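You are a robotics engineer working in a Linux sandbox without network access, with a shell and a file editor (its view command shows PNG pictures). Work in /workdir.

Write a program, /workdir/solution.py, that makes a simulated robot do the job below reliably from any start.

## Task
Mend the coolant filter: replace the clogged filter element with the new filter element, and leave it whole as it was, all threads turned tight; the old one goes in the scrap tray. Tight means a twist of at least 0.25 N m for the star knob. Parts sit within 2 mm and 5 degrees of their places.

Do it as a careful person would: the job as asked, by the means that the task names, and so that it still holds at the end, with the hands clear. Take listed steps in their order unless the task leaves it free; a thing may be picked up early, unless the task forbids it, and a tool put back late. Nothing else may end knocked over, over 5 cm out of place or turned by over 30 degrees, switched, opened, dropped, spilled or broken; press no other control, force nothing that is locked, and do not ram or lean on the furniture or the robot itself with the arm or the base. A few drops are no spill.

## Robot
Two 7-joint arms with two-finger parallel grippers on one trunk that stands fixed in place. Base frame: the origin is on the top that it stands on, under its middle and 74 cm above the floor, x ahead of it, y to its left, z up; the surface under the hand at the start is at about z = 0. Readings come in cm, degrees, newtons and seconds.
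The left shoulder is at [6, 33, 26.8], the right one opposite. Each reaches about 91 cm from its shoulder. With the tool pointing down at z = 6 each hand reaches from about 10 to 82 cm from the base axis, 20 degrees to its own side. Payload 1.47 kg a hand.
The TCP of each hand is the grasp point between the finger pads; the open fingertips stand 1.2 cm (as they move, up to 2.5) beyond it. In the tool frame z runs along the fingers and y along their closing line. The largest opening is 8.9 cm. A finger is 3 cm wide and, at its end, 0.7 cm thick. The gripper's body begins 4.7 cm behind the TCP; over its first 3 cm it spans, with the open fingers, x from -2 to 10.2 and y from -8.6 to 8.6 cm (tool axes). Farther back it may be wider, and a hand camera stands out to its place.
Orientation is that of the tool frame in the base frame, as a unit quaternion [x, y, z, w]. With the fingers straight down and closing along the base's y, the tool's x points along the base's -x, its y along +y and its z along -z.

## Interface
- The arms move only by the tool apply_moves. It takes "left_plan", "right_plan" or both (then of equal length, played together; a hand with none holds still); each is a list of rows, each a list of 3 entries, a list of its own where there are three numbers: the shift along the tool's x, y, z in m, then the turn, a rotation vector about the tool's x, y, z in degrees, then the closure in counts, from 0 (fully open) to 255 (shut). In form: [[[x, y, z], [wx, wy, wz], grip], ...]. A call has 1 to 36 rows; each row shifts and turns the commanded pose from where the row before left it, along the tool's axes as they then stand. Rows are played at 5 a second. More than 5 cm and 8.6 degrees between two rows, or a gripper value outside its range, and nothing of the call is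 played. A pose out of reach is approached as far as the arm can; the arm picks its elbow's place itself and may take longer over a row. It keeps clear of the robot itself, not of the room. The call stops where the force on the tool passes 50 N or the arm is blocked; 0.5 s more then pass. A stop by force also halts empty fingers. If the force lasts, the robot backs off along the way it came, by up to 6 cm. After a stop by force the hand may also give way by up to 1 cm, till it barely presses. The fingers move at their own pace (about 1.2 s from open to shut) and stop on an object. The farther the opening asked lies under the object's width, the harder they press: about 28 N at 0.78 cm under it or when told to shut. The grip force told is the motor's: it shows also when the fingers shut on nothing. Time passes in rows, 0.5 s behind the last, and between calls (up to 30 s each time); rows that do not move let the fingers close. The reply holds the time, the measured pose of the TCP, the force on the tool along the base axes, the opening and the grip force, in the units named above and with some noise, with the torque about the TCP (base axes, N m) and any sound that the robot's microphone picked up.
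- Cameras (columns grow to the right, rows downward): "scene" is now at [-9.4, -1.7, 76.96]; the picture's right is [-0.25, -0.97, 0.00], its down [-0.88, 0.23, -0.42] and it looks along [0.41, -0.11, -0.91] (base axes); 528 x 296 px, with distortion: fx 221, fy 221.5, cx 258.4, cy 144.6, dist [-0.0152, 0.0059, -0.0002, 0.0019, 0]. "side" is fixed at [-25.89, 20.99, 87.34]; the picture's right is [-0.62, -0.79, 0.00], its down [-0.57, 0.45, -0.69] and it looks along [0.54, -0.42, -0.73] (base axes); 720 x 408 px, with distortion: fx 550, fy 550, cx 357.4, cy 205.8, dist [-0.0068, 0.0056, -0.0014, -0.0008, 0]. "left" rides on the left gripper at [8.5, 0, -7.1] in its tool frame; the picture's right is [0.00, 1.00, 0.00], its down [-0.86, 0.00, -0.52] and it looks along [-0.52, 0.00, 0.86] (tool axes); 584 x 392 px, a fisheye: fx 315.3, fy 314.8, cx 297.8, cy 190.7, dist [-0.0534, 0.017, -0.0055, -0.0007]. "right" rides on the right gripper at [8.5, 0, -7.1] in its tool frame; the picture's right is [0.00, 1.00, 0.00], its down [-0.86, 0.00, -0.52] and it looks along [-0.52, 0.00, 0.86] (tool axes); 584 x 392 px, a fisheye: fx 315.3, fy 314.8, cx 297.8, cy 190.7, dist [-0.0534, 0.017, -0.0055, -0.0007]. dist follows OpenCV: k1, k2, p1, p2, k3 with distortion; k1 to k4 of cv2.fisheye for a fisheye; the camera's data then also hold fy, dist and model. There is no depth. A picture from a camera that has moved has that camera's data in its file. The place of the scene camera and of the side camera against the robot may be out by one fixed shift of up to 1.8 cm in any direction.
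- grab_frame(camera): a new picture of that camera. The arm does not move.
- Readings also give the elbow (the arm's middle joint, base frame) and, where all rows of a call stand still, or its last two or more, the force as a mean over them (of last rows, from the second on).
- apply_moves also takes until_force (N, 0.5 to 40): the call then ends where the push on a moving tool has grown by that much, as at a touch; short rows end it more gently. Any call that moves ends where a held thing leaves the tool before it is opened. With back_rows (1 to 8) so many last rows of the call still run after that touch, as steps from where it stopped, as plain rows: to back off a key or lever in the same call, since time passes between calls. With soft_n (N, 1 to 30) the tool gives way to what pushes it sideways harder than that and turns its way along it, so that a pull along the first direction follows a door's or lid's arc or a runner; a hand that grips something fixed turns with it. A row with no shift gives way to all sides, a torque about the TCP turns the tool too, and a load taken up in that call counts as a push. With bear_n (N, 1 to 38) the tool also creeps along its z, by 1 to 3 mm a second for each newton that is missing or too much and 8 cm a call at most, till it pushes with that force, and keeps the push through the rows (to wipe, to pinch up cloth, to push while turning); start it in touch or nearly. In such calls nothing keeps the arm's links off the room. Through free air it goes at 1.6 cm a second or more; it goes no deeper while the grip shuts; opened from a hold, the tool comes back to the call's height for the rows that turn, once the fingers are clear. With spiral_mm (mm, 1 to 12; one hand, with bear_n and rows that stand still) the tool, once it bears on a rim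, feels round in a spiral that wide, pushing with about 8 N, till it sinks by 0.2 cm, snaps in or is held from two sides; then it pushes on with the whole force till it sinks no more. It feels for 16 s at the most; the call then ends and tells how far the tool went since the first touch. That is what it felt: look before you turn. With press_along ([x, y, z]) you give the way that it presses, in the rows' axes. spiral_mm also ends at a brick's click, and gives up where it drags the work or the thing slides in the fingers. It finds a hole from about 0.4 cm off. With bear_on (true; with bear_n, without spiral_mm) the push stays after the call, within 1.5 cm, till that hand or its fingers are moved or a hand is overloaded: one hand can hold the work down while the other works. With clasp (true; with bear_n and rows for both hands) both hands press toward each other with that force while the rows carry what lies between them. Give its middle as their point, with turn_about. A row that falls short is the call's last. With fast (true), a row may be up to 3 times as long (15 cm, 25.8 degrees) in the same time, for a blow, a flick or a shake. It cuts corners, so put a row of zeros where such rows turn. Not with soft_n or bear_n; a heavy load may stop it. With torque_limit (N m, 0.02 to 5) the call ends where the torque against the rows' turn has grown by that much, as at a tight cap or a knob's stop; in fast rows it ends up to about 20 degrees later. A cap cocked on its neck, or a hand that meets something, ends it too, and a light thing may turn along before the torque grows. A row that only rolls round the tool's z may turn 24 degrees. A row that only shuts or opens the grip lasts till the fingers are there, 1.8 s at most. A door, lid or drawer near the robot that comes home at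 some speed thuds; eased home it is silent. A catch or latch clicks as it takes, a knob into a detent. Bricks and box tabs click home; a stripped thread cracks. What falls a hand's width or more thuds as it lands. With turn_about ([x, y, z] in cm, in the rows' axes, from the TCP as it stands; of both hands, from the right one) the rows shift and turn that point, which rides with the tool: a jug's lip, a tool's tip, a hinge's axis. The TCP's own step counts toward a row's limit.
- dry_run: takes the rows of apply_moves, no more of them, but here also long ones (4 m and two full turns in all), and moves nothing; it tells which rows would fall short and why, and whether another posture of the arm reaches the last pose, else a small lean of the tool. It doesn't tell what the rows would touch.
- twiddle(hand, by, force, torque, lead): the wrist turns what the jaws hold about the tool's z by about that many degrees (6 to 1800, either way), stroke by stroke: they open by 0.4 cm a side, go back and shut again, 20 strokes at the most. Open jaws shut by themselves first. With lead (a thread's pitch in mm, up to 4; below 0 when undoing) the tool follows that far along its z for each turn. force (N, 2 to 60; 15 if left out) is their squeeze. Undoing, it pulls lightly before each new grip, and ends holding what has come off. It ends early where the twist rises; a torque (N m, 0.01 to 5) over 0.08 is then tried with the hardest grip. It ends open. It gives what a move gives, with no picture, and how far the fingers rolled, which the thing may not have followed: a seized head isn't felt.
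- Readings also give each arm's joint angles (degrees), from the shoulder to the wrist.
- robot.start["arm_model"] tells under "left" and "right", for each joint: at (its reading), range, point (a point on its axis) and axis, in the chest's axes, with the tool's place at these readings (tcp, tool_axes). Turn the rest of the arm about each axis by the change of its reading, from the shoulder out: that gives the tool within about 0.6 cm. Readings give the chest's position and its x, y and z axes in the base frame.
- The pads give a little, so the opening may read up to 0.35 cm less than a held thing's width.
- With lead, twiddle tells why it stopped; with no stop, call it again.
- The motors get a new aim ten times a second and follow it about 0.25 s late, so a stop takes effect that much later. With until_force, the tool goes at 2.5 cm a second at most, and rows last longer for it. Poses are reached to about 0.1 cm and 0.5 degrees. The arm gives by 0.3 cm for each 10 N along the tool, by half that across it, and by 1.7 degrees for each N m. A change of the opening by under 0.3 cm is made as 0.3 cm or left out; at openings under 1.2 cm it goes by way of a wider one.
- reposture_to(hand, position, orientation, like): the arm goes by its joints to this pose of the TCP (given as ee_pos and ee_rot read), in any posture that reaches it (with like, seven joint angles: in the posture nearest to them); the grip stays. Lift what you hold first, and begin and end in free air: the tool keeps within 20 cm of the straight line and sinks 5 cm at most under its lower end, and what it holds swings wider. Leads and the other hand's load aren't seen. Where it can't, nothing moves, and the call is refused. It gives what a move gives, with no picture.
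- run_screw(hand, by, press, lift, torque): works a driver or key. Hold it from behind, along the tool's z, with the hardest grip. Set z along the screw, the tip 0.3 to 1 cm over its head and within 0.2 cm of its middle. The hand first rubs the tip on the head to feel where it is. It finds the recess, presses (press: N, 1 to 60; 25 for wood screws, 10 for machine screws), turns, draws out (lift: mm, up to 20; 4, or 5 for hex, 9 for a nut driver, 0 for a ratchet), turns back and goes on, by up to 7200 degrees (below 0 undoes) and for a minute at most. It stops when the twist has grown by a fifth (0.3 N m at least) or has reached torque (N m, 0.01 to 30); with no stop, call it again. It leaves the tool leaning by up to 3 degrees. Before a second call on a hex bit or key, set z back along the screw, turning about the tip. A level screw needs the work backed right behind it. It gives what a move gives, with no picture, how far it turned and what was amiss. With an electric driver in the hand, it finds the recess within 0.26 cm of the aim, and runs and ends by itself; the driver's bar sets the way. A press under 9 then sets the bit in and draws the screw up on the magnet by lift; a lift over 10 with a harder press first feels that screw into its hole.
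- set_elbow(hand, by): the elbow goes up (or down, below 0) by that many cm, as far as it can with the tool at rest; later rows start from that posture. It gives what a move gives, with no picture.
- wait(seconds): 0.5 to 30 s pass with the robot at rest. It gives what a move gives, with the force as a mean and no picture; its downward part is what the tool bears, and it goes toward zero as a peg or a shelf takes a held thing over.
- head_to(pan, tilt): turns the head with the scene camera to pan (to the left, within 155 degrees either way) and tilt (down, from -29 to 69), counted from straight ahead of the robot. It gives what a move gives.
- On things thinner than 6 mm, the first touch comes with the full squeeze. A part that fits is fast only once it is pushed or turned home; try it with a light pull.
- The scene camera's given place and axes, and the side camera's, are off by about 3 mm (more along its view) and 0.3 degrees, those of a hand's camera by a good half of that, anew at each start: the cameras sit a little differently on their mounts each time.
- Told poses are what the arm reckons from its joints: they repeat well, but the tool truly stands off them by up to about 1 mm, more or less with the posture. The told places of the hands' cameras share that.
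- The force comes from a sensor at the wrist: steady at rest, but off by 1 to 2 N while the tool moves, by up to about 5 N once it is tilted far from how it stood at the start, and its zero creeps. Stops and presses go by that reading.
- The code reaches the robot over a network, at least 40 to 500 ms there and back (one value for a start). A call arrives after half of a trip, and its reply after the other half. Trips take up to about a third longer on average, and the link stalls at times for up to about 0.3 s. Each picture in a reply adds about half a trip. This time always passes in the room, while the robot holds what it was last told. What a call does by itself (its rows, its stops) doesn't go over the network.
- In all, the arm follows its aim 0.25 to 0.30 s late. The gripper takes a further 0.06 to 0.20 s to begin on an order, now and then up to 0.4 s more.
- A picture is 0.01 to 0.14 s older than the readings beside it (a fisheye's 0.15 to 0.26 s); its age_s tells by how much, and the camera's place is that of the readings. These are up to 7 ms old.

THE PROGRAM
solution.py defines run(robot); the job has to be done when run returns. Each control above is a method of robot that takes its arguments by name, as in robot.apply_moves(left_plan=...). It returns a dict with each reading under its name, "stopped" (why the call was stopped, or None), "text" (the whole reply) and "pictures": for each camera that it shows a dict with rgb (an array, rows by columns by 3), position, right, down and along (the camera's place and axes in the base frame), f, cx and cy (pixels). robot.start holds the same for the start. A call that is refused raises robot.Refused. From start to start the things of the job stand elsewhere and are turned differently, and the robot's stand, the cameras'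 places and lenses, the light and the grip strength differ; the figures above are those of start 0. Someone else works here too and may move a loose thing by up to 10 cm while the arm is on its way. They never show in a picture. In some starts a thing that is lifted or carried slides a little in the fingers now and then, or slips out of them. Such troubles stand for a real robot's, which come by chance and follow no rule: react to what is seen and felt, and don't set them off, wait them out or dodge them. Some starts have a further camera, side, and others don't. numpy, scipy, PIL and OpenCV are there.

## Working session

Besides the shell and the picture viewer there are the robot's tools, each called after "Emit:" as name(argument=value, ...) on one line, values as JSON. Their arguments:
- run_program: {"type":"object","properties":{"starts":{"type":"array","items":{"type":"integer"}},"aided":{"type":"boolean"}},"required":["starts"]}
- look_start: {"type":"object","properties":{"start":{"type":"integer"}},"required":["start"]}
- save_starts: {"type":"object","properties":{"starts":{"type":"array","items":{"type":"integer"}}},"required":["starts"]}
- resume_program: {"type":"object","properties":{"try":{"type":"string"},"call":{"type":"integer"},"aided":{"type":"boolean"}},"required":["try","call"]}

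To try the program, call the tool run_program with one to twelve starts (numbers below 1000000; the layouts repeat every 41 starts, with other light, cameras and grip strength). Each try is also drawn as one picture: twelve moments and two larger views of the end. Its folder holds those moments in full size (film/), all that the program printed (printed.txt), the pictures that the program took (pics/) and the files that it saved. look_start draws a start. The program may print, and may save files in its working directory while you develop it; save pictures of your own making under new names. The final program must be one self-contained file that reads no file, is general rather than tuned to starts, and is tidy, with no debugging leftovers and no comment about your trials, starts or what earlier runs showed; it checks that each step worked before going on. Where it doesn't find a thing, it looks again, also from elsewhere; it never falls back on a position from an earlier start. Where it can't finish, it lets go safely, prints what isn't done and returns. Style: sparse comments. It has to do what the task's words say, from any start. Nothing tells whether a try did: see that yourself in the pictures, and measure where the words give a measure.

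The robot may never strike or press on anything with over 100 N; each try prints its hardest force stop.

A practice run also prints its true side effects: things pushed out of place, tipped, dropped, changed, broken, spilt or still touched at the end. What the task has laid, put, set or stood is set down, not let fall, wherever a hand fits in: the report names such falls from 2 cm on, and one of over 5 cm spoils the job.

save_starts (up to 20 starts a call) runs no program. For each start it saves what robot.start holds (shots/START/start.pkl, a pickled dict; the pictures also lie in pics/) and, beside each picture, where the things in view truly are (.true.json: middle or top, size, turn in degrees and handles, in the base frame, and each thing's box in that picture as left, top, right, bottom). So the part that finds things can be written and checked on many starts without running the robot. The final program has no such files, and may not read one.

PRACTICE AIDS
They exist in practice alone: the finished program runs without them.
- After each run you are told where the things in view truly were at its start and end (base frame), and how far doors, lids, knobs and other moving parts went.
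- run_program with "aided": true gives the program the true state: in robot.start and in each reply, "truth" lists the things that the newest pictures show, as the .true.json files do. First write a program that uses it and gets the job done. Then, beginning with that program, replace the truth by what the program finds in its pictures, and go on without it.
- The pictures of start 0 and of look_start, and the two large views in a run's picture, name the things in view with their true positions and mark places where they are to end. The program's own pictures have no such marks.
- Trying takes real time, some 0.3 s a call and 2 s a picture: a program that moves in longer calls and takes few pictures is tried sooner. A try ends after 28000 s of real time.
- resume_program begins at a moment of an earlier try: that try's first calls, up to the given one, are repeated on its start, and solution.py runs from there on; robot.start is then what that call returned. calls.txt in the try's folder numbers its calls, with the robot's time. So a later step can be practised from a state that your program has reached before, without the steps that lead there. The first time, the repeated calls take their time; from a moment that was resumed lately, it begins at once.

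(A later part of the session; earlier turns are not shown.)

```bash
cd /workdir; mkdir -p dev v; cat > dev/lst.py <<'E'
import json,glob,pickle,os
for s in sorted(int(x) for x in os.listdir('shots')):
    T={}
    for f in glob.glob(f'shots/{s}/pics/*.true.json'):
        for t in json.load(open(f))['things']: T[t['name']]=t
    d=pickle.load(open(f'shots/{s}/start.pkl','rb'))
    print(s, list(d['pictures']), d['head pan, tilt'], d['left_ee_pos'], d['right_ee_pos'], d['chest position'])
    for n,t in T.items():
        if 'plug' in n or 'tube' in n or n=='filter scrap': continue
        print('    ',n,t.get('centre'),t.get('size'),t.get('yaw'),t.get('foot_top_z'))
E
python3 dev/lst.py | head -200
```

```text
0 ['scene', 'right', 'left', 'side'] [-14.5, 65.1] [46.28, -0.84, 34.24] [43.37, -32.99, 34.2] [0.01, 0.01, 26.8]
     new filter element [12.4, -24.2, 3.2] [4.4, 4.4, 6.4] -130.0 [0.0, 6.4]
     filter bowl [14.1, -0.7, 8.1] [5.8, 5.8, 9.4] -45.0 [3.4, 12.8]
     sealing collar [14.1, -0.7, 13.2] [2.4, 2.4, 0.8] -45.0 [12.8, 13.6]
     star knob [14.1, -0.7, 14.8] [3.9, 3.8, 2.5] -45.0 [13.6, 16.1]
     leaflet [45.1, 15.7, 13.3] [42.0, 19.3, 26.5] -56.0 [0.0, 26.5]
     scrap tray [30.8, -11.7, 1.5] [13.0, 11.5, 3.0] 175.0 [0.0, 3.0]
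1 ['scene', 'right', 'left', 'side'] [-21.6, 63.1] [31.74, -3.75, 36.5] [35.53, -44.18, 40.04] [-0.03, 0.0, 26.8]
     new filter element [15.2, -21.6, 3.2] [4.4, 4.4, 6.4] -31.0 [0.0, 6.4]
     filter bowl [29.5, -10.5, 8.1] [5.8, 5.8, 9.4] -90.0 [3.4, 12.8]
     sealing collar [29.5, -10.5, 13.2] [2.4, 2.4, 0.8] -90.0 [12.8, 13.6]
     star knob [29.5, -10.5, 14.8] [3.9, 3.8, 2.5] -90.0 [13.6, 16.1]
     scrap tray [32.8, -31.0, 1.5] [13.0, 11.5, 3.0] -97.0 [0.0, 3.0]
     leaflet [60.8, -18.1, 13.3] [42.0, 19.3, 26.5] -80.0 [0.0, 26.5]
2 ['scene', 'right', 'left', 'side'] [36.2, 54.8] [6.87, 73.03, 36.66] [38.82, 4.79, 33.79] [0.01, -0.0, 26.79]
     new filter element [10.6, 55.0, 3.2] [4.4, 4.4, 6.4] 61.0 [0.0, 6.4]
     filter bowl [29.5, 49.5, 8.1] [5.8, 5.8, 9.4] -90.0 [3.4, 12.8]
     sealing collar [29.5, 49.5, 13.2] [2.4, 2.4, 0.8] -90.0 [12.8, 13.6]
     star knob [29.5, 49.5, 14.8] [3.9, 3.8, 2.5] -90.0 [13.6, 16.1]
     scrap tray [22.3, 27.9, 1.5] [13.0, 11.5, 3.0] -123.0 [0.0, 3.0]
3 ['scene', 'right', 'left', 'side'] [-29.0, 66.5] [38.52, -7.53, 35.3] [40.97, -50.38, 37.84] [-0.0, -0.0, 26.8]
     new filter element [6.6, -18.3, 3.2] [4.4, 4.4, 6.4] 2.0 [0.0, 6.4]
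     filter bowl [19.5, -0.5, 8.1] [5.8, 5.8, 9.4] -90.0 [3.4, 12.8]
     sealing collar [19.5, -0.5, 13.2] [2.4, 2.4, 0.8] -90.0 [12.8, 13.6]
     star knob [19.5, -0.5, 14.8] [3.9, 3.8, 2.5] -90.0 [13.6, 16.1]
     leaflet [52.6, -2.1, 13.3] [42.0, 19.3, 26.5] -96.0 [0.0, 26.5]
     scrap tray [27.4, -20.3, 1.5] [13.0, 11.5, 3.0] -88.0 [0.0, 3.0]
4 ['scene', 'right', 'left', 'side'] [-5.3, 70.0] [38.62, -6.51, 34.84] [44.82, -45.11, 33.65] [0.02, 0.01, 26.79]
     new filter element [4.9, -16.0, 3.2] [4.4, 4.4, 6.4] -105.0 [0.0, 6.4]
     filter bowl [19.5, -0.5, 8.1] [5.8, 5.8, 9.4] -90.0 [3.4, 12.8]
     sealing collar [19.5, -0.5, 13.2] [2.4, 2.4, 0.8] -90.0 [12.8, 13.6]
     star knob [19.5, -0.5, 14.8] [3.9, 3.8, 2.5] -90.0 [13.6, 16.1]
     leaflet [50.4, -15.7, 13.3] [42.0, 19.3, 26.5] -99.0 [0.0, 26.5]
     scrap tray [28.2, -19.8, 1.5] [13.0, 11.5, 3.0] -105.0 [0.0, 3.0]
5 ['scene', 'right', 'left', 'side'] [-30.8, 65.1] [39.01, -3.17, 31.59] [32.27, -37.45, 39.44] [0.01, 0.01, 26.8]
     new filter element [23.4, -12.6, 3.2] [4.4, 4.4, 6.4] -51.0 [0.0, 6.4]
     filter bowl [14.5, -10.5, 8.1] [5.8, 5.8, 9.4] -90.0 [3.4, 12.8]
     sealing collar [14.5, -10.5, 13.2] [2.4, 2.4, 0.8] -90.0 [12.8, 13.6]
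     star knob [14.5, -10.5, 14.8] [3.9, 3.8, 2.5] -90.0 [13.6, 16.1]
     leaflet [48.3, -28.5, 13.3] [42.0, 19.3, 26.5] -94.0 [0.0, 26.5]
     scrap tray [24.4, -28.6, 1.5] [13.0, 11.5, 3.0] -96.0 [0.0, 3.0]
6 ['scene', 'right', 'left', 'side'] [-3.8, 64.4] [39.09, -2.15, 42.02] [36.43, -48.71, 37.84] [0.01, -0.01, 26.8]
     new filter element [6.9, -16.0, 3.2] [4.4, 4.4, 6.4] -37.0 [0.0, 6.4]
     filter bowl [19.5, -0.5, 8.1] [5.8, 5.8, 9.4] -90.0 [3.4, 12.8]
     sealing collar [19.5, -0.5, 13.2] [2.4, 2.4, 0.8] -90.0 [12.8, 13.6]
     star knob [19.5, -0.5, 14.8] [3.9, 3.8, 2.5] -90.0 [13.6, 16.1]
     leaflet [51.2, 4.3, 13.3] [42.0, 19.3, 26.5] -77.0 [0.0, 26.5]
7 ['scene', 'right', 'left', 'side'] [-5.6, 60.9] [39.14, -0.94, 40.32] [41.44, -43.93, 34.74] [0.0, 0.0, 26.79]
     new filter element [2.0, -14.9, 3.2] [4.4, 4.4, 6.4] -62.0 [0.0, 6.4]
     filter bowl [19.5, -0.5, 8.1] [5.8, 5.8, 9.4] -90.0 [3.4, 12.8]
     sealing collar [19.5, -0.5, 13.2] [2.4, 2.4, 0.8] -90.0 [12.8, 13.6]
     star knob [19.5, -0.5, 14.8] [3.9, 3.8, 2.5] -90.0 [13.6, 16.1]
     leaflet [49.7, -12.6, 13.3] [42.0, 19.3, 26.5] -97.0 [0.0, 26.5]
8 ['scene', 'right', 'left', 'side'] [-33.8, 67.6] [39.07, 2.56, 41.46] [43.37, -50.27, 43.11] [0.02, 0.01, 26.78]
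     new filter element [35.6, -9.7, 3.2] [4.4, 4.4, 6.4] -60.0 [0.0, 6.4]
     filter bowl [24.5, -5.5, 8.1] [5.8, 5.8, 9.4] -90.0 [3.4, 12.8]
     sealing collar [24.5, -5.5, 13.2] [2.4, 2.4, 0.8] -90.0 [12.8, 13.6]
     star knob [24.5, -5.5, 14.8] [3.9, 3.8, 2.5] -90.0 [13.6, 16.1]
     leaflet [56.9, -3.3, 13.3] [42.0, 19.3, 26.5] -75.0 [0.0, 26.5]
9 ['scene', 'right', 'left', 'side'] [-34.9, 61.9] [38.9, -4.61, 31.54] [31.56, -47.51, 38.51] [0.01, 0.01, 26.8]
     new filter element [19.1, -15.3, 3.2] [4.4, 4.4, 6.4] -169.0 [0.0, 6.4]
     filter bowl [29.5, -10.5, 8.1] [5.8, 5.8, 9.4] -90.0 [3.4, 12.8]
     sealing collar [29.5, -10.5, 13.2] [2.4, 2.4, 0.8] -90.0 [12.8, 13.6]
     star knob [29.5, -10.5, 14.8] [3.9, 3.8, 2.5] -90.0 [13.6, 16.1]
     leaflet [58.5, -14.9, 13.3] [42.0, 19.3, 26.5] -76.0 [0.0, 26.5]
     scrap tray [31.7, -29.3, 1.5] [13.0, 11.5, 3.0] -93.0 [0.0, 3.0]
10 ['scene', 'right', 'left', 'side'] [-26.1, 63.0] [39.17, -0.76, 40.3] [35.06, -48.42, 42.26] [-0.0, 0.01, 26.8]
     new filter element [19.6, -12.5, 3.2] [4.4, 4.4, 6.4] -105.0 [0.0, 6.4]
     filter bowl [29.5, -10.5, 8.1] [5.8, 5.8, 9.4] -90.0 [3.4, 12.8]
     sealing collar [29.5, -10.5, 13.2] [2.4, 2.4, 0.8] -90.0 [12.8, 13.6]
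     star knob [29.5, -10.5, 14.8] [3.9, 3.8, 2.5] -90.0 [13.6, 16.1]
11 ['scene', 'right', 'left', 'side'] [-26.1, 61.5] [31.9, -3.32, 36.98] [36.01, -44.06, 41.47] [-0.01, -0.0, 26.81]
     new filter element [10.3, -13.8, 3.2] [4.4, 4.4, 6.4] -79.0 [0.0, 6.4]
     filter bowl [24.5, -5.5, 8.1] [5.8, 5.8, 9.4] -90.0 [3.4, 12.8]
     sealing collar [24.5, -5.5, 13.2] [2.4, 2.4, 0.8] -90.0 [12.8, 13.6]
     star knob [24.5, -5.5, 14.8] [3.9, 3.8, 2.5] -90.0 [13.6, 16.1]
     leaflet [55.1, -5.9, 13.3] [42.0, 19.3, 26.5] -74.0 [0.0, 26.5]
     scrap tray [25.4, -26.3, 1.5] [13.0, 11.5, 3.0] -105.0 [0.0, 3.0]
12 ['scene', 'right', 'left', 'side'] [-22.7, 65.3] [46.28, -0.22, 34.81] [34.62, -53.88, 33.7] [0.0, -0.02, 26.8]
     new filter element [10.0, -12.0, 3.2] [4.4, 4.4, 6.4] -170.0 [0.0, 6.4]
     filter bowl [29.5, -10.5, 8.1] [5.8, 5.8, 9.4] -90.0 [3.4, 12.8]
     sealing collar [29.5, -10.5, 13.2] [2.4, 2.4, 0.8] -90.0 [12.8, 13.6]
     star knob [29.5, -10.5, 14.8] [3.9, 3.8, 2.5] -90.0 [13.6, 16.1]
     leaflet [55.2, -16.1, 13.3] [42.0, 19.3, 26.5] -71.0 [0.0, 26.5]
     scrap tray [27.6, -31.1, 1.5] [13.0, 11.5, 3.0] -41.0 [0.0, 3.0]
13 ['scene', 'right', 'left', 'side'] [-16.7, 71.6] [31.78, -4.09, 39.49] [32.7, -33.0, 35.72] [0.01, 0.01, 26.78]
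     new filter element [1.3, -12.7, 3.2] [4.4, 4.4, 6.4] 65.0 [0.0, 6.4]
     filter bowl [19.5, -0.5, 8.1] [5.8, 5.8, 9.4] -90.0 [3.4, 12.8]
     sealing collar [19.5, -0.5, 13.2] [2.4, 2.4, 0.8] -90.0 [12.8, 13.6]
     star knob [19.5, -0.5, 14.8] [3.9, 3.8, 2.5] -90.0 [13.6, 16.1]
     leaflet [55.6, 0.9, 13.3] [42.0, 19.3, 26.5] -89.0 [0.0, 26.5]
     scrap tray [18.2, -21.7, 1.5] [13.0, 11.5, 3.0] -99.0 [0.0, 3.0]
14 ['scene', 'right', 'left', 'side'] [1.4, 66.6] [37.43, 11.47, 36.6] [33.95, -19.52, 36.13] [0.01, -0.0, 26.79]
     new filter element [28.1, -19.1, 3.2] [4.4, 4.4, 6.4] -91.0 [0.0, 6.4]
     filter bowl [14.1, -0.7, 8.1] [5.8, 5.8, 9.4] -45.0 [3.4, 12.8]
     sealing collar [14.1, -0.7, 13.2] [2.4, 2.4, 0.8] -45.0 [12.8, 13.6]
     star knob [14.1, -0.7, 14.8] [3.9, 3.8, 2.5] -45.0 [13.6, 16.1]
     leaflet [46.8, 19.1, 13.3] [42.0, 19.3, 26.5] -50.0 [0.0, 26.5]
     scrap tray [27.5, 6.1, 1.5] [13.0, 11.5, 3.0] -36.0 [0.0, 3.0]
15 ['scene', 'right', 'left', 'side'] [-46.2, 60.6] [39.09, -2.55, 37.05] [39.4, -42.31, 42.36] [0.01, -0.01, 26.79]
     new filter element [4.6, -18.4, 3.2] [4.4, 4.4, 6.4] 53.0 [0.0, 6.4]
     filter bowl [24.5, -5.5, 8.1] [5.8, 5.8, 9.4] -90.0 [3.4, 12.8]
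     sealing collar [24.5, -5.5, 13.2] [2.4, 2.4, 0.8] -90.0 [12.8, 13.6]
     star knob [24.5, -5.5, 14.8] [3.9, 3.8, 2.5] -90.0 [13.6, 16.1]
     leaflet [57.3, -9.6, 13.3] [42.0, 19.3, 26.5] -75.0 [0.0, 26.5]
     scrap tray [32.9, -25.5, 1.5] [13.0, 11.5, 3.0] -105.0 [0.0, 3.0]
16 ['scene', 'right', 'left', 'side'] [-31.2, 67.8] [31.88, -2.7, 36.77] [36.78, -49.6, 39.25] [0.0, 0.01, 26.79]
     new filter element [8.0, -8.2, 3.2] [4.4, 4.4, 6.4] 127.0 [0.0, 6.4]
     filter bowl [24.5, -5.5, 8.1] [5.8, 5.8, 9.4] -90.0 [3.4, 12.8]
     sealing collar [24.5, -5.5, 13.2] [2.4, 2.4, 0.8] -90.0 [12.8, 13.6]
     star knob [24.5, -5.5, 14.8] [3.9, 3.8, 2.5] -90.0 [13.6, 16.1]
     leaflet [57.3, -11.4, 13.3] [42.0, 19.3, 26.5] -78.0 [0.0, 26.5]
     scrap tray [31.0, -22.0, 1.5] [13.0, 11.5, 3.0] -103.0 [0.0, 3.0]
17 ['scene', 'right', 'left', 'side'] [-25.0, 64.1] [31.97, -2.2, 43.9] [36.12, -42.27, 41.72] [-0.02, -0.0, 26.81]
     new filter element [1.2, -20.7, 3.2] [4.4, 4.4, 6.4] -29.0 [0.0, 6.4]
     filter bowl [19.5, -0.5, 8.1] [5.8, 5.8, 9.4] -90.0 [3.4, 12.8]
     sealing collar [19.5, -0.5, 13.2] [2.4, 2.4, 0.8] -90.0 [12.8, 13.6]
     star knob [19.5, -0.5, 14.8] [3.9, 3.8, 2.5] -90.0 [13.6, 16.1]
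18 ['scene', 'right', 'left', 'side'] [32.1, 58.0] [6.86, 73.06, 34.09] [46.24, 2.35, 35.76] [-0.01, 0.0, 26.82]
     new filter element [43.1, 49.1, 3.2] [4.4, 4.4, 6.4] -96.0 [0.0, 6.4]
     filter bowl [29.5, 49.5, 8.1] [5.8, 5.8, 9.4] -90.0 [3.4, 12.8]
     sealing collar [29.5, 49.5, 13.2] [2.4, 2.4, 0.8] -90.0 [12.8, 13.6]
     star knob [29.5, 49.5, 14.8] [3.9, 3.8, 2.5] -90.0 [13.6, 16.1]
19 ['scene', 'right', 'left', 'side'] [-39.8, 64.7] [38.14, 8.85, 36.25] [28.97, -26.38, 43.88] [0.0, -0.0, 26.81]
     new filter element [14.2, -15.1, 3.2] [4.4, 4.4, 6.4] 135.0 [0.0, 6.4]
     filter bowl [14.1, -0.7, 8.1] [5.8, 5.8, 9.4] -45.0 [3.4, 12.8]
     sealing collar [14.1, -0.7, 13.2] [2.4, 2.4, 0.8] -45.0 [12.8, 13.6]
     star knob [14.1, -0.7, 14.8] [3.9, 3.8, 2.5] -45.0 [13.6, 16.1]
     leaflet [47.4, 18.0, 13.3] [42.0, 19.3, 26.5] -49.0 [0.0, 26.5]
     scrap tray [32.8, -2.6, 1.5] [13.0, 11.5, 3.0] -24.0 [0.0, 3.0]
20 ['scene', 'right', 'left', 'side'] [-16.1, 60.8] [31.56, -5.92, 41.98] [30.53, -43.08, 39.35] [0.0, 0.01, 26.8]
     new filter element [40.3, -18.0, 3.2] [4.4, 4.4, 6.4] 116.0 [0.0, 6.4]
     filter bowl [29.5, -10.5, 8.1] [5.8, 5.8, 9.4] -90.0 [3.4, 12.8]
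     sealing collar [29.5, -10.5, 13.2] [2.4, 2.4, 0.8] -90.0 [12.8, 13.6]
     star knob [29.5, -10.5, 14.8] [3.9, 3.8, 2.5] -90.0 [13.6, 16.1]
     scrap tray [26.8, -31.4, 1.5] [13.0, 11.5, 3.0] -109.0 [0.0, 3.0]
21 ['scene', 'right', 'left', 'side'] [-21.3, 64.9] [39.15, -1.11, 40.04] [34.37, -30.93, 36.57] [-0.01, -0.0, 26.8]
     new filter element [11.4, -6.5, 3.2] [4.4, 4.4, 6.4] -19.0 [0.0, 6.4]
     filter bowl [24.5, -5.5, 8.1] [5.8, 5.8, 9.4] -90.0 [3.4, 12.8]
     sealing collar [24.5, -5.5, 13.2] [2.4, 2.4, 0.8] -90.0 [12.8, 13.6]
     star knob [24.5, -5.5, 14.8] [3.9, 3.8, 2.5] -90.0 [13.6, 16.1]
     scrap tray [33.4, -23.8, 1.5] [13.0, 11.5, 3.0] -116.0 [0.0, 3.0]
     leaflet [58.6, -14.2, 13.3] [42.0, 19.3, 26.5] -87.0 [0.0, 26.5]
22 ['scene', 'right', 'left', 'side'] [-16.9, 61.4] [39.11, 0.84, 43.3] [37.88, -37.89, 41.48] [-0.0, 0.02, 26.81]
     new filter element [5.7, -8.5, 3.2] [4.4, 4.4, 6.4] 156.0 [0.0, 6.4]
     filter bowl [17.7, -4.2, 8.1] [5.8, 5.8, 9.4] -45.0 [3.4, 12.8]
     sealing collar [17.7, -4.2, 13.2] [2.4, 2.4, 0.8] -45.0 [12.8, 13.6]
     star knob [17.7, -4.2, 14.8] [3.9, 3.8, 2.5] -45.0 [13.6, 16.1]
     leaflet [45.1, 15.4, 13.3] [42.0, 19.3, 26.5] -61.0 [0.0, 26.5]
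23 ['scene', 'right', 'left', 'side'] [-41.5, 68.8] [46.16, 3.34, 34.37] [33.8, -31.62, 37.51] [-0.01, -0.01, 26.8]
     new filter element [7.7, -9.4, 3.2] [4.4, 4.4, 6.4] -175.0 [0.0, 6.4]
     filter bowl [19.5, -0.5, 8.1] [5.8, 5.8, 9.4] -90.0 [3.4, 12.8]
     sealing collar [19.5, -0.5, 13.2] [2.4, 2.4, 0.8] -90.0 [12.8, 13.6]
     star knob [19.5, -0.5, 14.8] [3.9, 3.8, 2.5] -90.0 [13.6, 16.1]
     leaflet [57.2, -18.7, 13.3] [42.0, 19.3, 26.5] -93.0 [0.0, 26.5]
     scrap tray [23.1, -18.3, 1.5] [13.0, 11.5, 3.0] -79.0 [0.0, 3.0]
24 ['scene', 'right', 'left', 'side'] [-12.8, 65.3] [31.69, -4.57, 37.19] [34.61, -53.91, 39.38] [-0.01, -0.01, 26.81]
     new filter element [16.9, -20.8, 3.2] [4.4, 4.4, 6.4] 154.0 [0.0, 6.4]
     filter bowl [24.5, -5.5, 8.1] [5.8, 5.8, 9.4] -90.0 [3.4, 12.8]
     sealing collar [24.5, -5.5, 13.2] [2.4, 2.4, 0.8] -90.0 [12.8, 13.6]
     star knob [24.5, -5.5, 14.8] [3.9, 3.8, 2.5] -90.0 [13.6, 16.1]
     leaflet [51.0, -1.8, 13.3] [42.0, 19.3, 26.5] -102.0 [0.0, 26.5]
     scrap tray [29.2, -21.6, 1.5] [13.0, 11.5, 3.0] -88.0 [0.0, 3.0]
25 ['scene', 'right', 'left', 'side'] [-17.3, 58.8] [38.23, 8.34, 42.84] [32.01, -22.56, 41.0] [-0.0, 0.0, 26.79]
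     new filter element [18.9, 5.5, 3.2] [4.4, 4.4, 6.4] -6.0 [0.0, 6.4]
     filter bowl [14.1, -0.7, 8.1] [5.8, 5.8, 9.4] -45.0 [3.4, 12.8]
     sealing collar [14.1, -0.7, 13.2] [2.4, 2.4, 0.8] -45.0 [12.8, 13.6]
     star knob [14.1, -0.7, 14.8] [3.9, 3.8, 2.5] -45.0 [13.6, 16.1]
     leaflet [53.8, 13.9, 13.3] [42.0, 19.3, 26.5] -48.0 [0.0, 26.5]
     scrap tray [20.7, -18.4, 1.5] [13.0, 11.5, 3.0] -123.0 [0.0, 3.0]
26 ['scene', 'right', 'left', 'side'] [-16.2, 69.1] [31.79, 3.83, 36.78] [34.7, -30.61, 40.28] [0.02, -0.0, 26.81]
     new filter element [3.2, -9.6, 3.2] [4.4, 4.4, 6.4] 73.0 [0.0, 6.4]
     filter bowl [19.5, -0.5, 8.1] [5.8, 5.8, 9.4] -90.0 [3.4, 12.8]
     sealing collar [19.5, -0.5, 13.2] [2.4, 2.4, 0.8] -90.0 [12.8, 13.6]
     star knob [19.5, -0.5, 14.8] [3.9, 3.8, 2.5] -90.0 [13.6, 16.1]
     leaflet [55.5, -16.3, 13.3] [42.0, 19.3, 26.5] -88.0 [0.0, 26.5]
     scrap tray [27.0, -15.6, 1.5] [13.0, 11.5, 3.0] -76.0 [0.0, 3.0]
27 ['scene', 'right', 'left', 'side'] [-26.5, 66.9] [46.27, -1.1, 34.12] [33.41, -32.05, 35.74] [-0.01, 0.01, 26.79]
     new filter element [11.1, -11.7, 3.2] [4.4, 4.4, 6.4] -162.0 [0.0, 6.4]
     filter bowl [19.5, -0.5, 8.1] [5.8, 5.8, 9.4] -90.0 [3.4, 12.8]
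     sealing collar [19.5, -0.5, 13.2] [2.4, 2.4, 0.8] -90.0 [12.8, 13.6]
     star knob [19.5, -0.5, 14.8] [3.9, 3.8, 2.5] -90.0 [13.6, 16.1]
     leaflet [51.0, -5.6, 13.3] [42.0, 19.3, 26.5] -87.0 [0.0, 26.5]
     scrap tray [27.6, -17.4, 1.5] [13.0, 11.5, 3.0] -100.0 [0.0, 3.0]
28 ['scene', 'right', 'left', 'side'] [-14.2, 64.7] [46.24, 2.39, 38.35] [35.22, -35.72, 35.43] [0.0, 0.0, 26.78]
     new filter element [15.8, 2.4, 3.2] [4.4, 4.4, 6.4] 171.0 [0.0, 6.4]
     filter bowl [24.5, -5.5, 8.1] [5.8, 5.8, 9.4] -90.0 [3.4, 12.8]
     sealing collar [24.5, -5.5, 13.2] [2.4, 2.4, 0.8] -90.0 [12.8, 13.6]
     star knob [24.5, -5.5, 14.8] [3.9, 3.8, 2.5] -90.0 [13.6, 16.1]
     leaflet [55.3, -10.9, 13.3] [42.0, 19.3, 26.5] -81.0 [0.0, 26.5]
     scrap tray [33.2, -24.5, 1.5] [13.0, 11.5, 3.0] -74.0 [0.0, 3.0]
29 ['scene', 'right', 'left', 'side'] [-49.7, 68.8] [38.58, -6.64, 31.6] [31.75, -33.67, 41.23] [-0.01, 0.0, 26.79]
     new filter element [16.8, -11.1, 3.2] [4.4, 4.4, 6.4] 10.0 [0.0, 6.4]
     filter bowl [29.5, -10.5, 8.1] [5.8, 5.8, 9.4] -90.0 [3.4, 12.8]
     sealing collar [29.5, -10.5, 13.2] [2.4, 2.4, 0.8] -90.0 [12.8, 13.6]
     star knob [29.5, -10.5, 14.8] [3.9, 3.8, 2.5] -90.0 [13.6, 16.1]
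     leaflet [60.3, -6.8, 13.3] [42.0, 19.3, 26.5] -104.0 [0.0, 26.5]
     scrap tray [23.4, -28.9, 1.5] [13.0, 11.5, 3.0] -85.0 [0.0, 3.0]
30 ['scene', 'right', 'left', 'side'] [-27.2, 67.4] [31.81, -4.17, 41.54] [31.47, -37.72, 43.74] [-0.0, -0.02, 26.8]
     new filter element [11.7, -6.4, 3.2] [4.4, 4.4, 6.4] 150.0 [0.0, 6.4]
```

```bash
cd /workdir; python3 dev/lst.py | tail -75; cat > dev/mont.py <<'E'
import cv2,sys,numpy as np
def mont(files,out,cols,scale=1,labels=None):
    ims=[cv2.imread(f) if isinstance(f,str) else f for f in files]
    h=max(i.shape[0] for i in ims); w=max(i.shape[1] for i in ims)
    rows=(len(ims)+cols-1)//cols
    M=np.zeros((rows*h,cols*w,3),np.uint8)
    for k,i in enumerate(ims):
        i=i.copy()
        if labels: cv2.putText(i,str(labels[k]),(4,16),0,0.55,(0,255,255),2)
        M[k//cols*h:k//cols*h+i.shape[0],k%cols*w:k%cols*w+i.shape[1]]=i
    if scale!=1: M=cv2.resize(M,None,fx=scale,fy=scale,interpolation=cv2.INTER_CUBIC if scale>1 else cv2.INTER_AREA)
    cv2.imwrite(out,M)
if __name__=='__main__':
    mont(sys.argv[4:],sys.argv[1],int(sys.argv[2]),float(sys.argv[3]),[f.split('/')[-1][:-4] if 'shots' not in f else f.split('/')[1] for f in sys.argv[4:]])
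E
python3 dev/mont.py v/a.png 3 1 shots/{1,2,3,5,8,9,14,18,25}/pics/000_side.png
python3 dev/mont.py v/b.png 3 1.2 shots/{1,2,3,5,8,9,14,18,25}/pics/000_scene.png
python3 dev/mont.py v/c.png 3 1 shots/{1,2,3,5,8,9,14,18,25}/pics/000_left.png
```

```text
     leaflet [55.3, -10.9, 13.3] [42.0, 19.3, 26.5] -81.0 [0.0, 26.5]
     scrap tray [33.2, -24.5, 1.5] [13.0, 11.5, 3.0] -74.0 [0.0, 3.0]
29 ['scene', 'right', 'left', 'side'] [-49.7, 68.8] [38.58, -6.64, 31.6] [31.75, -33.67, 41.23] [-0.01, 0.0, 26.79]
     new filter element [16.8, -11.1, 3.2] [4.4, 4.4, 6.4] 10.0 [0.0, 6.4]
     filter bowl [29.5, -10.5, 8.1] [5.8, 5.8, 9.4] -90.0 [3.4, 12.8]
     sealing collar [29.5, -10.5, 13.2] [2.4, 2.4, 0.8] -90.0 [12.8, 13.6]
     star knob [29.5, -10.5, 14.8] [3.9, 3.8, 2.5] -90.0 [13.6, 16.1]
     leaflet [60.3, -6.8, 13.3] [42.0, 19.3, 26.5] -104.0 [0.0, 26.5]
     scrap tray [23.4, -28.9, 1.5] [13.0, 11.5, 3.0] -85.0 [0.0, 3.0]
30 ['scene', 'right', 'left', 'side'] [-27.2, 67.4] [31.81, -4.17, 41.54] [31.47, -37.72, 43.74] [-0.0, -0.02, 26.8]
     new filter element [11.7, -6.4, 3.2] [4.4, 4.4, 6.4] 150.0 [0.0, 6.4]
     filter bowl [24.5, -5.5, 8.1] [5.8, 5.8, 9.4] -90.0 [3.4, 12.8]
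     sealing collar [24.5, -5.5, 13.2] [2.4, 2.4, 0.8] -90.0 [12.8, 13.6]
     star knob [24.5, -5.5, 14.8] [3.9, 3.8, 2.5] -90.0 [13.6, 16.1]
     leaflet [50.9, -16.6, 13.3] [42.0, 19.3, 26.5] -83.0 [0.0, 26.5]
31 ['scene', 'right', 'left', 'side'] [52.2, 47.6] [34.89, 53.08, 43.76] [32.68, -32.94, 35.7] [0.01, 0.0, 26.81]
     new filter element [16.5, 30.1, 3.2] [4.4, 4.4, 6.4] 157.0 [0.0, 6.4]
     filter bowl [29.5, 49.5, 8.1] [5.8, 5.8, 9.4] -90.0 [3.4, 12.8]
     sealing collar [29.5, 49.5, 13.2] [2.4, 2.4, 0.8] -90.0 [12.8, 13.6]
     star knob [29.5, 49.5, 14.8] [3.9, 3.8, 2.5] -90.0 [13.6, 16.1]
     leaflet [56.8, 47.1, 13.3] [42.0, 19.3, 26.5] -98.0 [0.0, 26.5]
32 ['scene', 'right', 'left', 'side'] [-34.0, 56.3] [38.49, -7.32, 33.86] [36.42, -42.71, 33.93] [0.0, 0.0, 26.82]
     new filter element [9.6, -21.7, 3.2] [4.4, 4.4, 6.4] 80.0 [0.0, 6.4]
     filter bowl [24.5, -5.5, 8.1] [5.8, 5.8, 9.4] -90.0 [3.4, 12.8]
     sealing collar [24.5, -5.5, 13.2] [2.4, 2.4, 0.8] -90.0 [12.8, 13.6]
     star knob [24.5, -5.5, 14.8] [3.9, 3.8, 2.5] -90.0 [13.6, 16.1]
     leaflet [52.7, -2.9, 13.3] [42.0, 19.3, 26.5] -79.0 [0.0, 26.5]
     scrap tray [26.0, -24.0, 1.5] [13.0, 11.5, 3.0] -91.0 [0.0, 3.0]
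33 ['scene', 'right', 'left', 'side'] [-7.8, 66.1] [39.02, 3.13, 31.61] [35.07, -30.17, 43.03] [0.01, 0.01, 26.8]
     new filter element [14.7, -14.9, 3.2] [4.4, 4.4, 6.4] 103.0 [0.0, 6.4]
     filter bowl [19.5, -0.5, 8.1] [5.8, 5.8, 9.4] -90.0 [3.4, 12.8]
     sealing collar [19.5, -0.5, 13.2] [2.4, 2.4, 0.8] -90.0 [12.8, 13.6]
     star knob [19.5, -0.5, 14.8] [3.9, 3.8, 2.5] -90.0 [13.6, 16.1]
     leaflet [55.8, -14.0, 13.3] [42.0, 19.3, 26.5] -85.0 [0.0, 26.5]
     scrap tray [29.8, -14.4, 1.5] [13.0, 11.5, 3.0] -98.0 [0.0, 3.0]
34 ['scene', 'right', 'left', 'side'] [-0.1, 65.2] [39.11, -2.02, 41.37] [40.57, -46.12, 44.02] [-0.0, 0.01, 26.8]
     new filter element [2.3, -15.9, 3.2] [4.4, 4.4, 6.4] -153.0 [0.0, 6.4]
     filter bowl [19.5, -0.5, 8.1] [5.8, 5.8, 9.4] -90.0 [3.4, 12.8]
     sealing collar [19.5, -0.5, 13.2] [2.4, 2.4, 0.8] -90.0 [12.8, 13.6]
     star knob [19.5, -0.5, 14.8] [3.9, 3.8, 2.5] -90.0 [13.6, 16.1]
     leaflet [55.6, -15.6, 13.3] [42.0, 19.3, 26.5] -82.0 [0.0, 26.5]
35 ['scene', 'right', 'left', 'side'] [-16.9, 65.9] [46.27, -1.33, 34.0] [35.23, -30.02, 35.25] [-0.0, -0.01, 26.81]
     new filter element [9.2, -10.2, 3.2] [4.4, 4.4, 6.4] 34.0 [0.0, 6.4]
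     filter bowl [19.5, -0.5, 8.1] [5.8, 5.8, 9.4] -90.0 [3.4, 12.8]
     sealing collar [19.5, -0.5, 13.2] [2.4, 2.4, 0.8] -90.0 [12.8, 13.6]
     star knob [19.5, -0.5, 14.8] [3.9, 3.8, 2.5] -90.0 [13.6, 16.1]
     leaflet [50.0, -2.1, 13.3] [42.0, 19.3, 26.5] -102.0 [0.0, 26.5]
     scrap tray [23.8, -17.1, 1.5] [13.0, 11.5, 3.0] -69.0 [0.0, 3.0]
36 ['scene', 'right', 'left', 'side'] [-16.4, 67.5] [39.0, 3.76, 31.53] [32.34, -38.44, 37.94] [-0.0, -0.0, 26.81]
     new filter element [5.9, -9.6, 3.2] [4.4, 4.4, 6.4] 167.0 [0.0, 6.4]
     filter bowl [19.5, -0.5, 8.1] [5.8, 5.8, 9.4] -90.0 [3.4, 12.8]
     sealing collar [19.5, -0.5, 13.2] [2.4, 2.4, 0.8] -90.0 [12.8, 13.6]
     star knob [19.5, -0.5, 14.8] [3.9, 3.8, 2.5] -90.0 [13.6, 16.1]
     leaflet [54.0, -6.5, 13.3] [42.0, 19.3, 26.5] -92.0 [0.0, 26.5]
     scrap tray [29.3, -19.9, 1.5] [13.0, 11.5, 3.0] -53.0 [0.0, 3.0]
37 ['scene', 'right', 'left', 'side'] [-1.5, 66.3] [39.05, -3.28, 31.63] [36.34, -40.85, 39.72] [0.0, -0.01, 26.8]
     new filter element [1.7, -13.0, 3.2] [4.4, 4.4, 6.4] -93.0 [0.0, 6.4]
     filter bowl [19.5, -0.5, 8.1] [5.8, 5.8, 9.4] -90.0 [3.4, 12.8]
     sealing collar [19.5, -0.5, 13.2] [2.4, 2.4, 0.8] -90.0 [12.8, 13.6]
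     star knob [19.5, -0.5, 14.8] [3.9, 3.8, 2.5] -90.0 [13.6, 16.1]
     leaflet [55.1, -7.3, 13.3] [42.0, 19.3, 26.5] -85.0 [0.0, 26.5]
     scrap tray [29.7, -18.9, 1.5] [13.0, 11.5, 3.0] -78.0 [0.0, 3.0]
38 ['scene', 'right', 'left', 'side'] [-45.9, 68.8] [39.16, -0.74, 41.95] [34.28, -31.08, 35.08] [0.01, -0.01, 26.79]
     new filter element [13.2, -18.0, 3.2] [4.4, 4.4, 6.4] 76.0 [0.0, 6.4]
     filter bowl [19.5, -0.5, 8.1] [5.8, 5.8, 9.4] -90.0 [3.4, 12.8]
     sealing collar [19.5, -0.5, 13.2] [2.4, 2.4, 0.8] -90.0 [12.8, 13.6]
     star knob [19.5, -0.5, 14.8] [3.9, 3.8, 2.5] -90.0 [13.6, 16.1]
     scrap tray [30.9, -16.3, 1.5] [13.0, 11.5, 3.0] -97.0 [0.0, 3.0]
     leaflet [53.3, -10.9, 13.3] [42.0, 19.3, 26.5] -82.0 [0.0, 26.5]
39 ['scene', 'right', 'left', 'side'] [-19.5, 63.9] [46.17, -2.14, 35.65] [34.83, -37.69, 36.35] [-0.01, -0.0, 26.8]
     new filter element [31.6, -25.6, 3.2] [4.4, 4.4, 6.4] 142.0 [0.0, 6.4]
     filter bowl [29.5, -10.5, 8.1] [5.8, 5.8, 9.4] -90.0 [3.4, 12.8]
     sealing collar [29.5, -10.5, 13.2] [2.4, 2.4, 0.8] -90.0 [12.8, 13.6]
     star knob [29.5, -10.5, 14.8] [3.9, 3.8, 2.5] -90.0 [13.6, 16.1]
     leaflet [58.0, -22.9, 13.3] [42.0, 19.3, 26.5] -88.0 [0.0, 26.5]
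```

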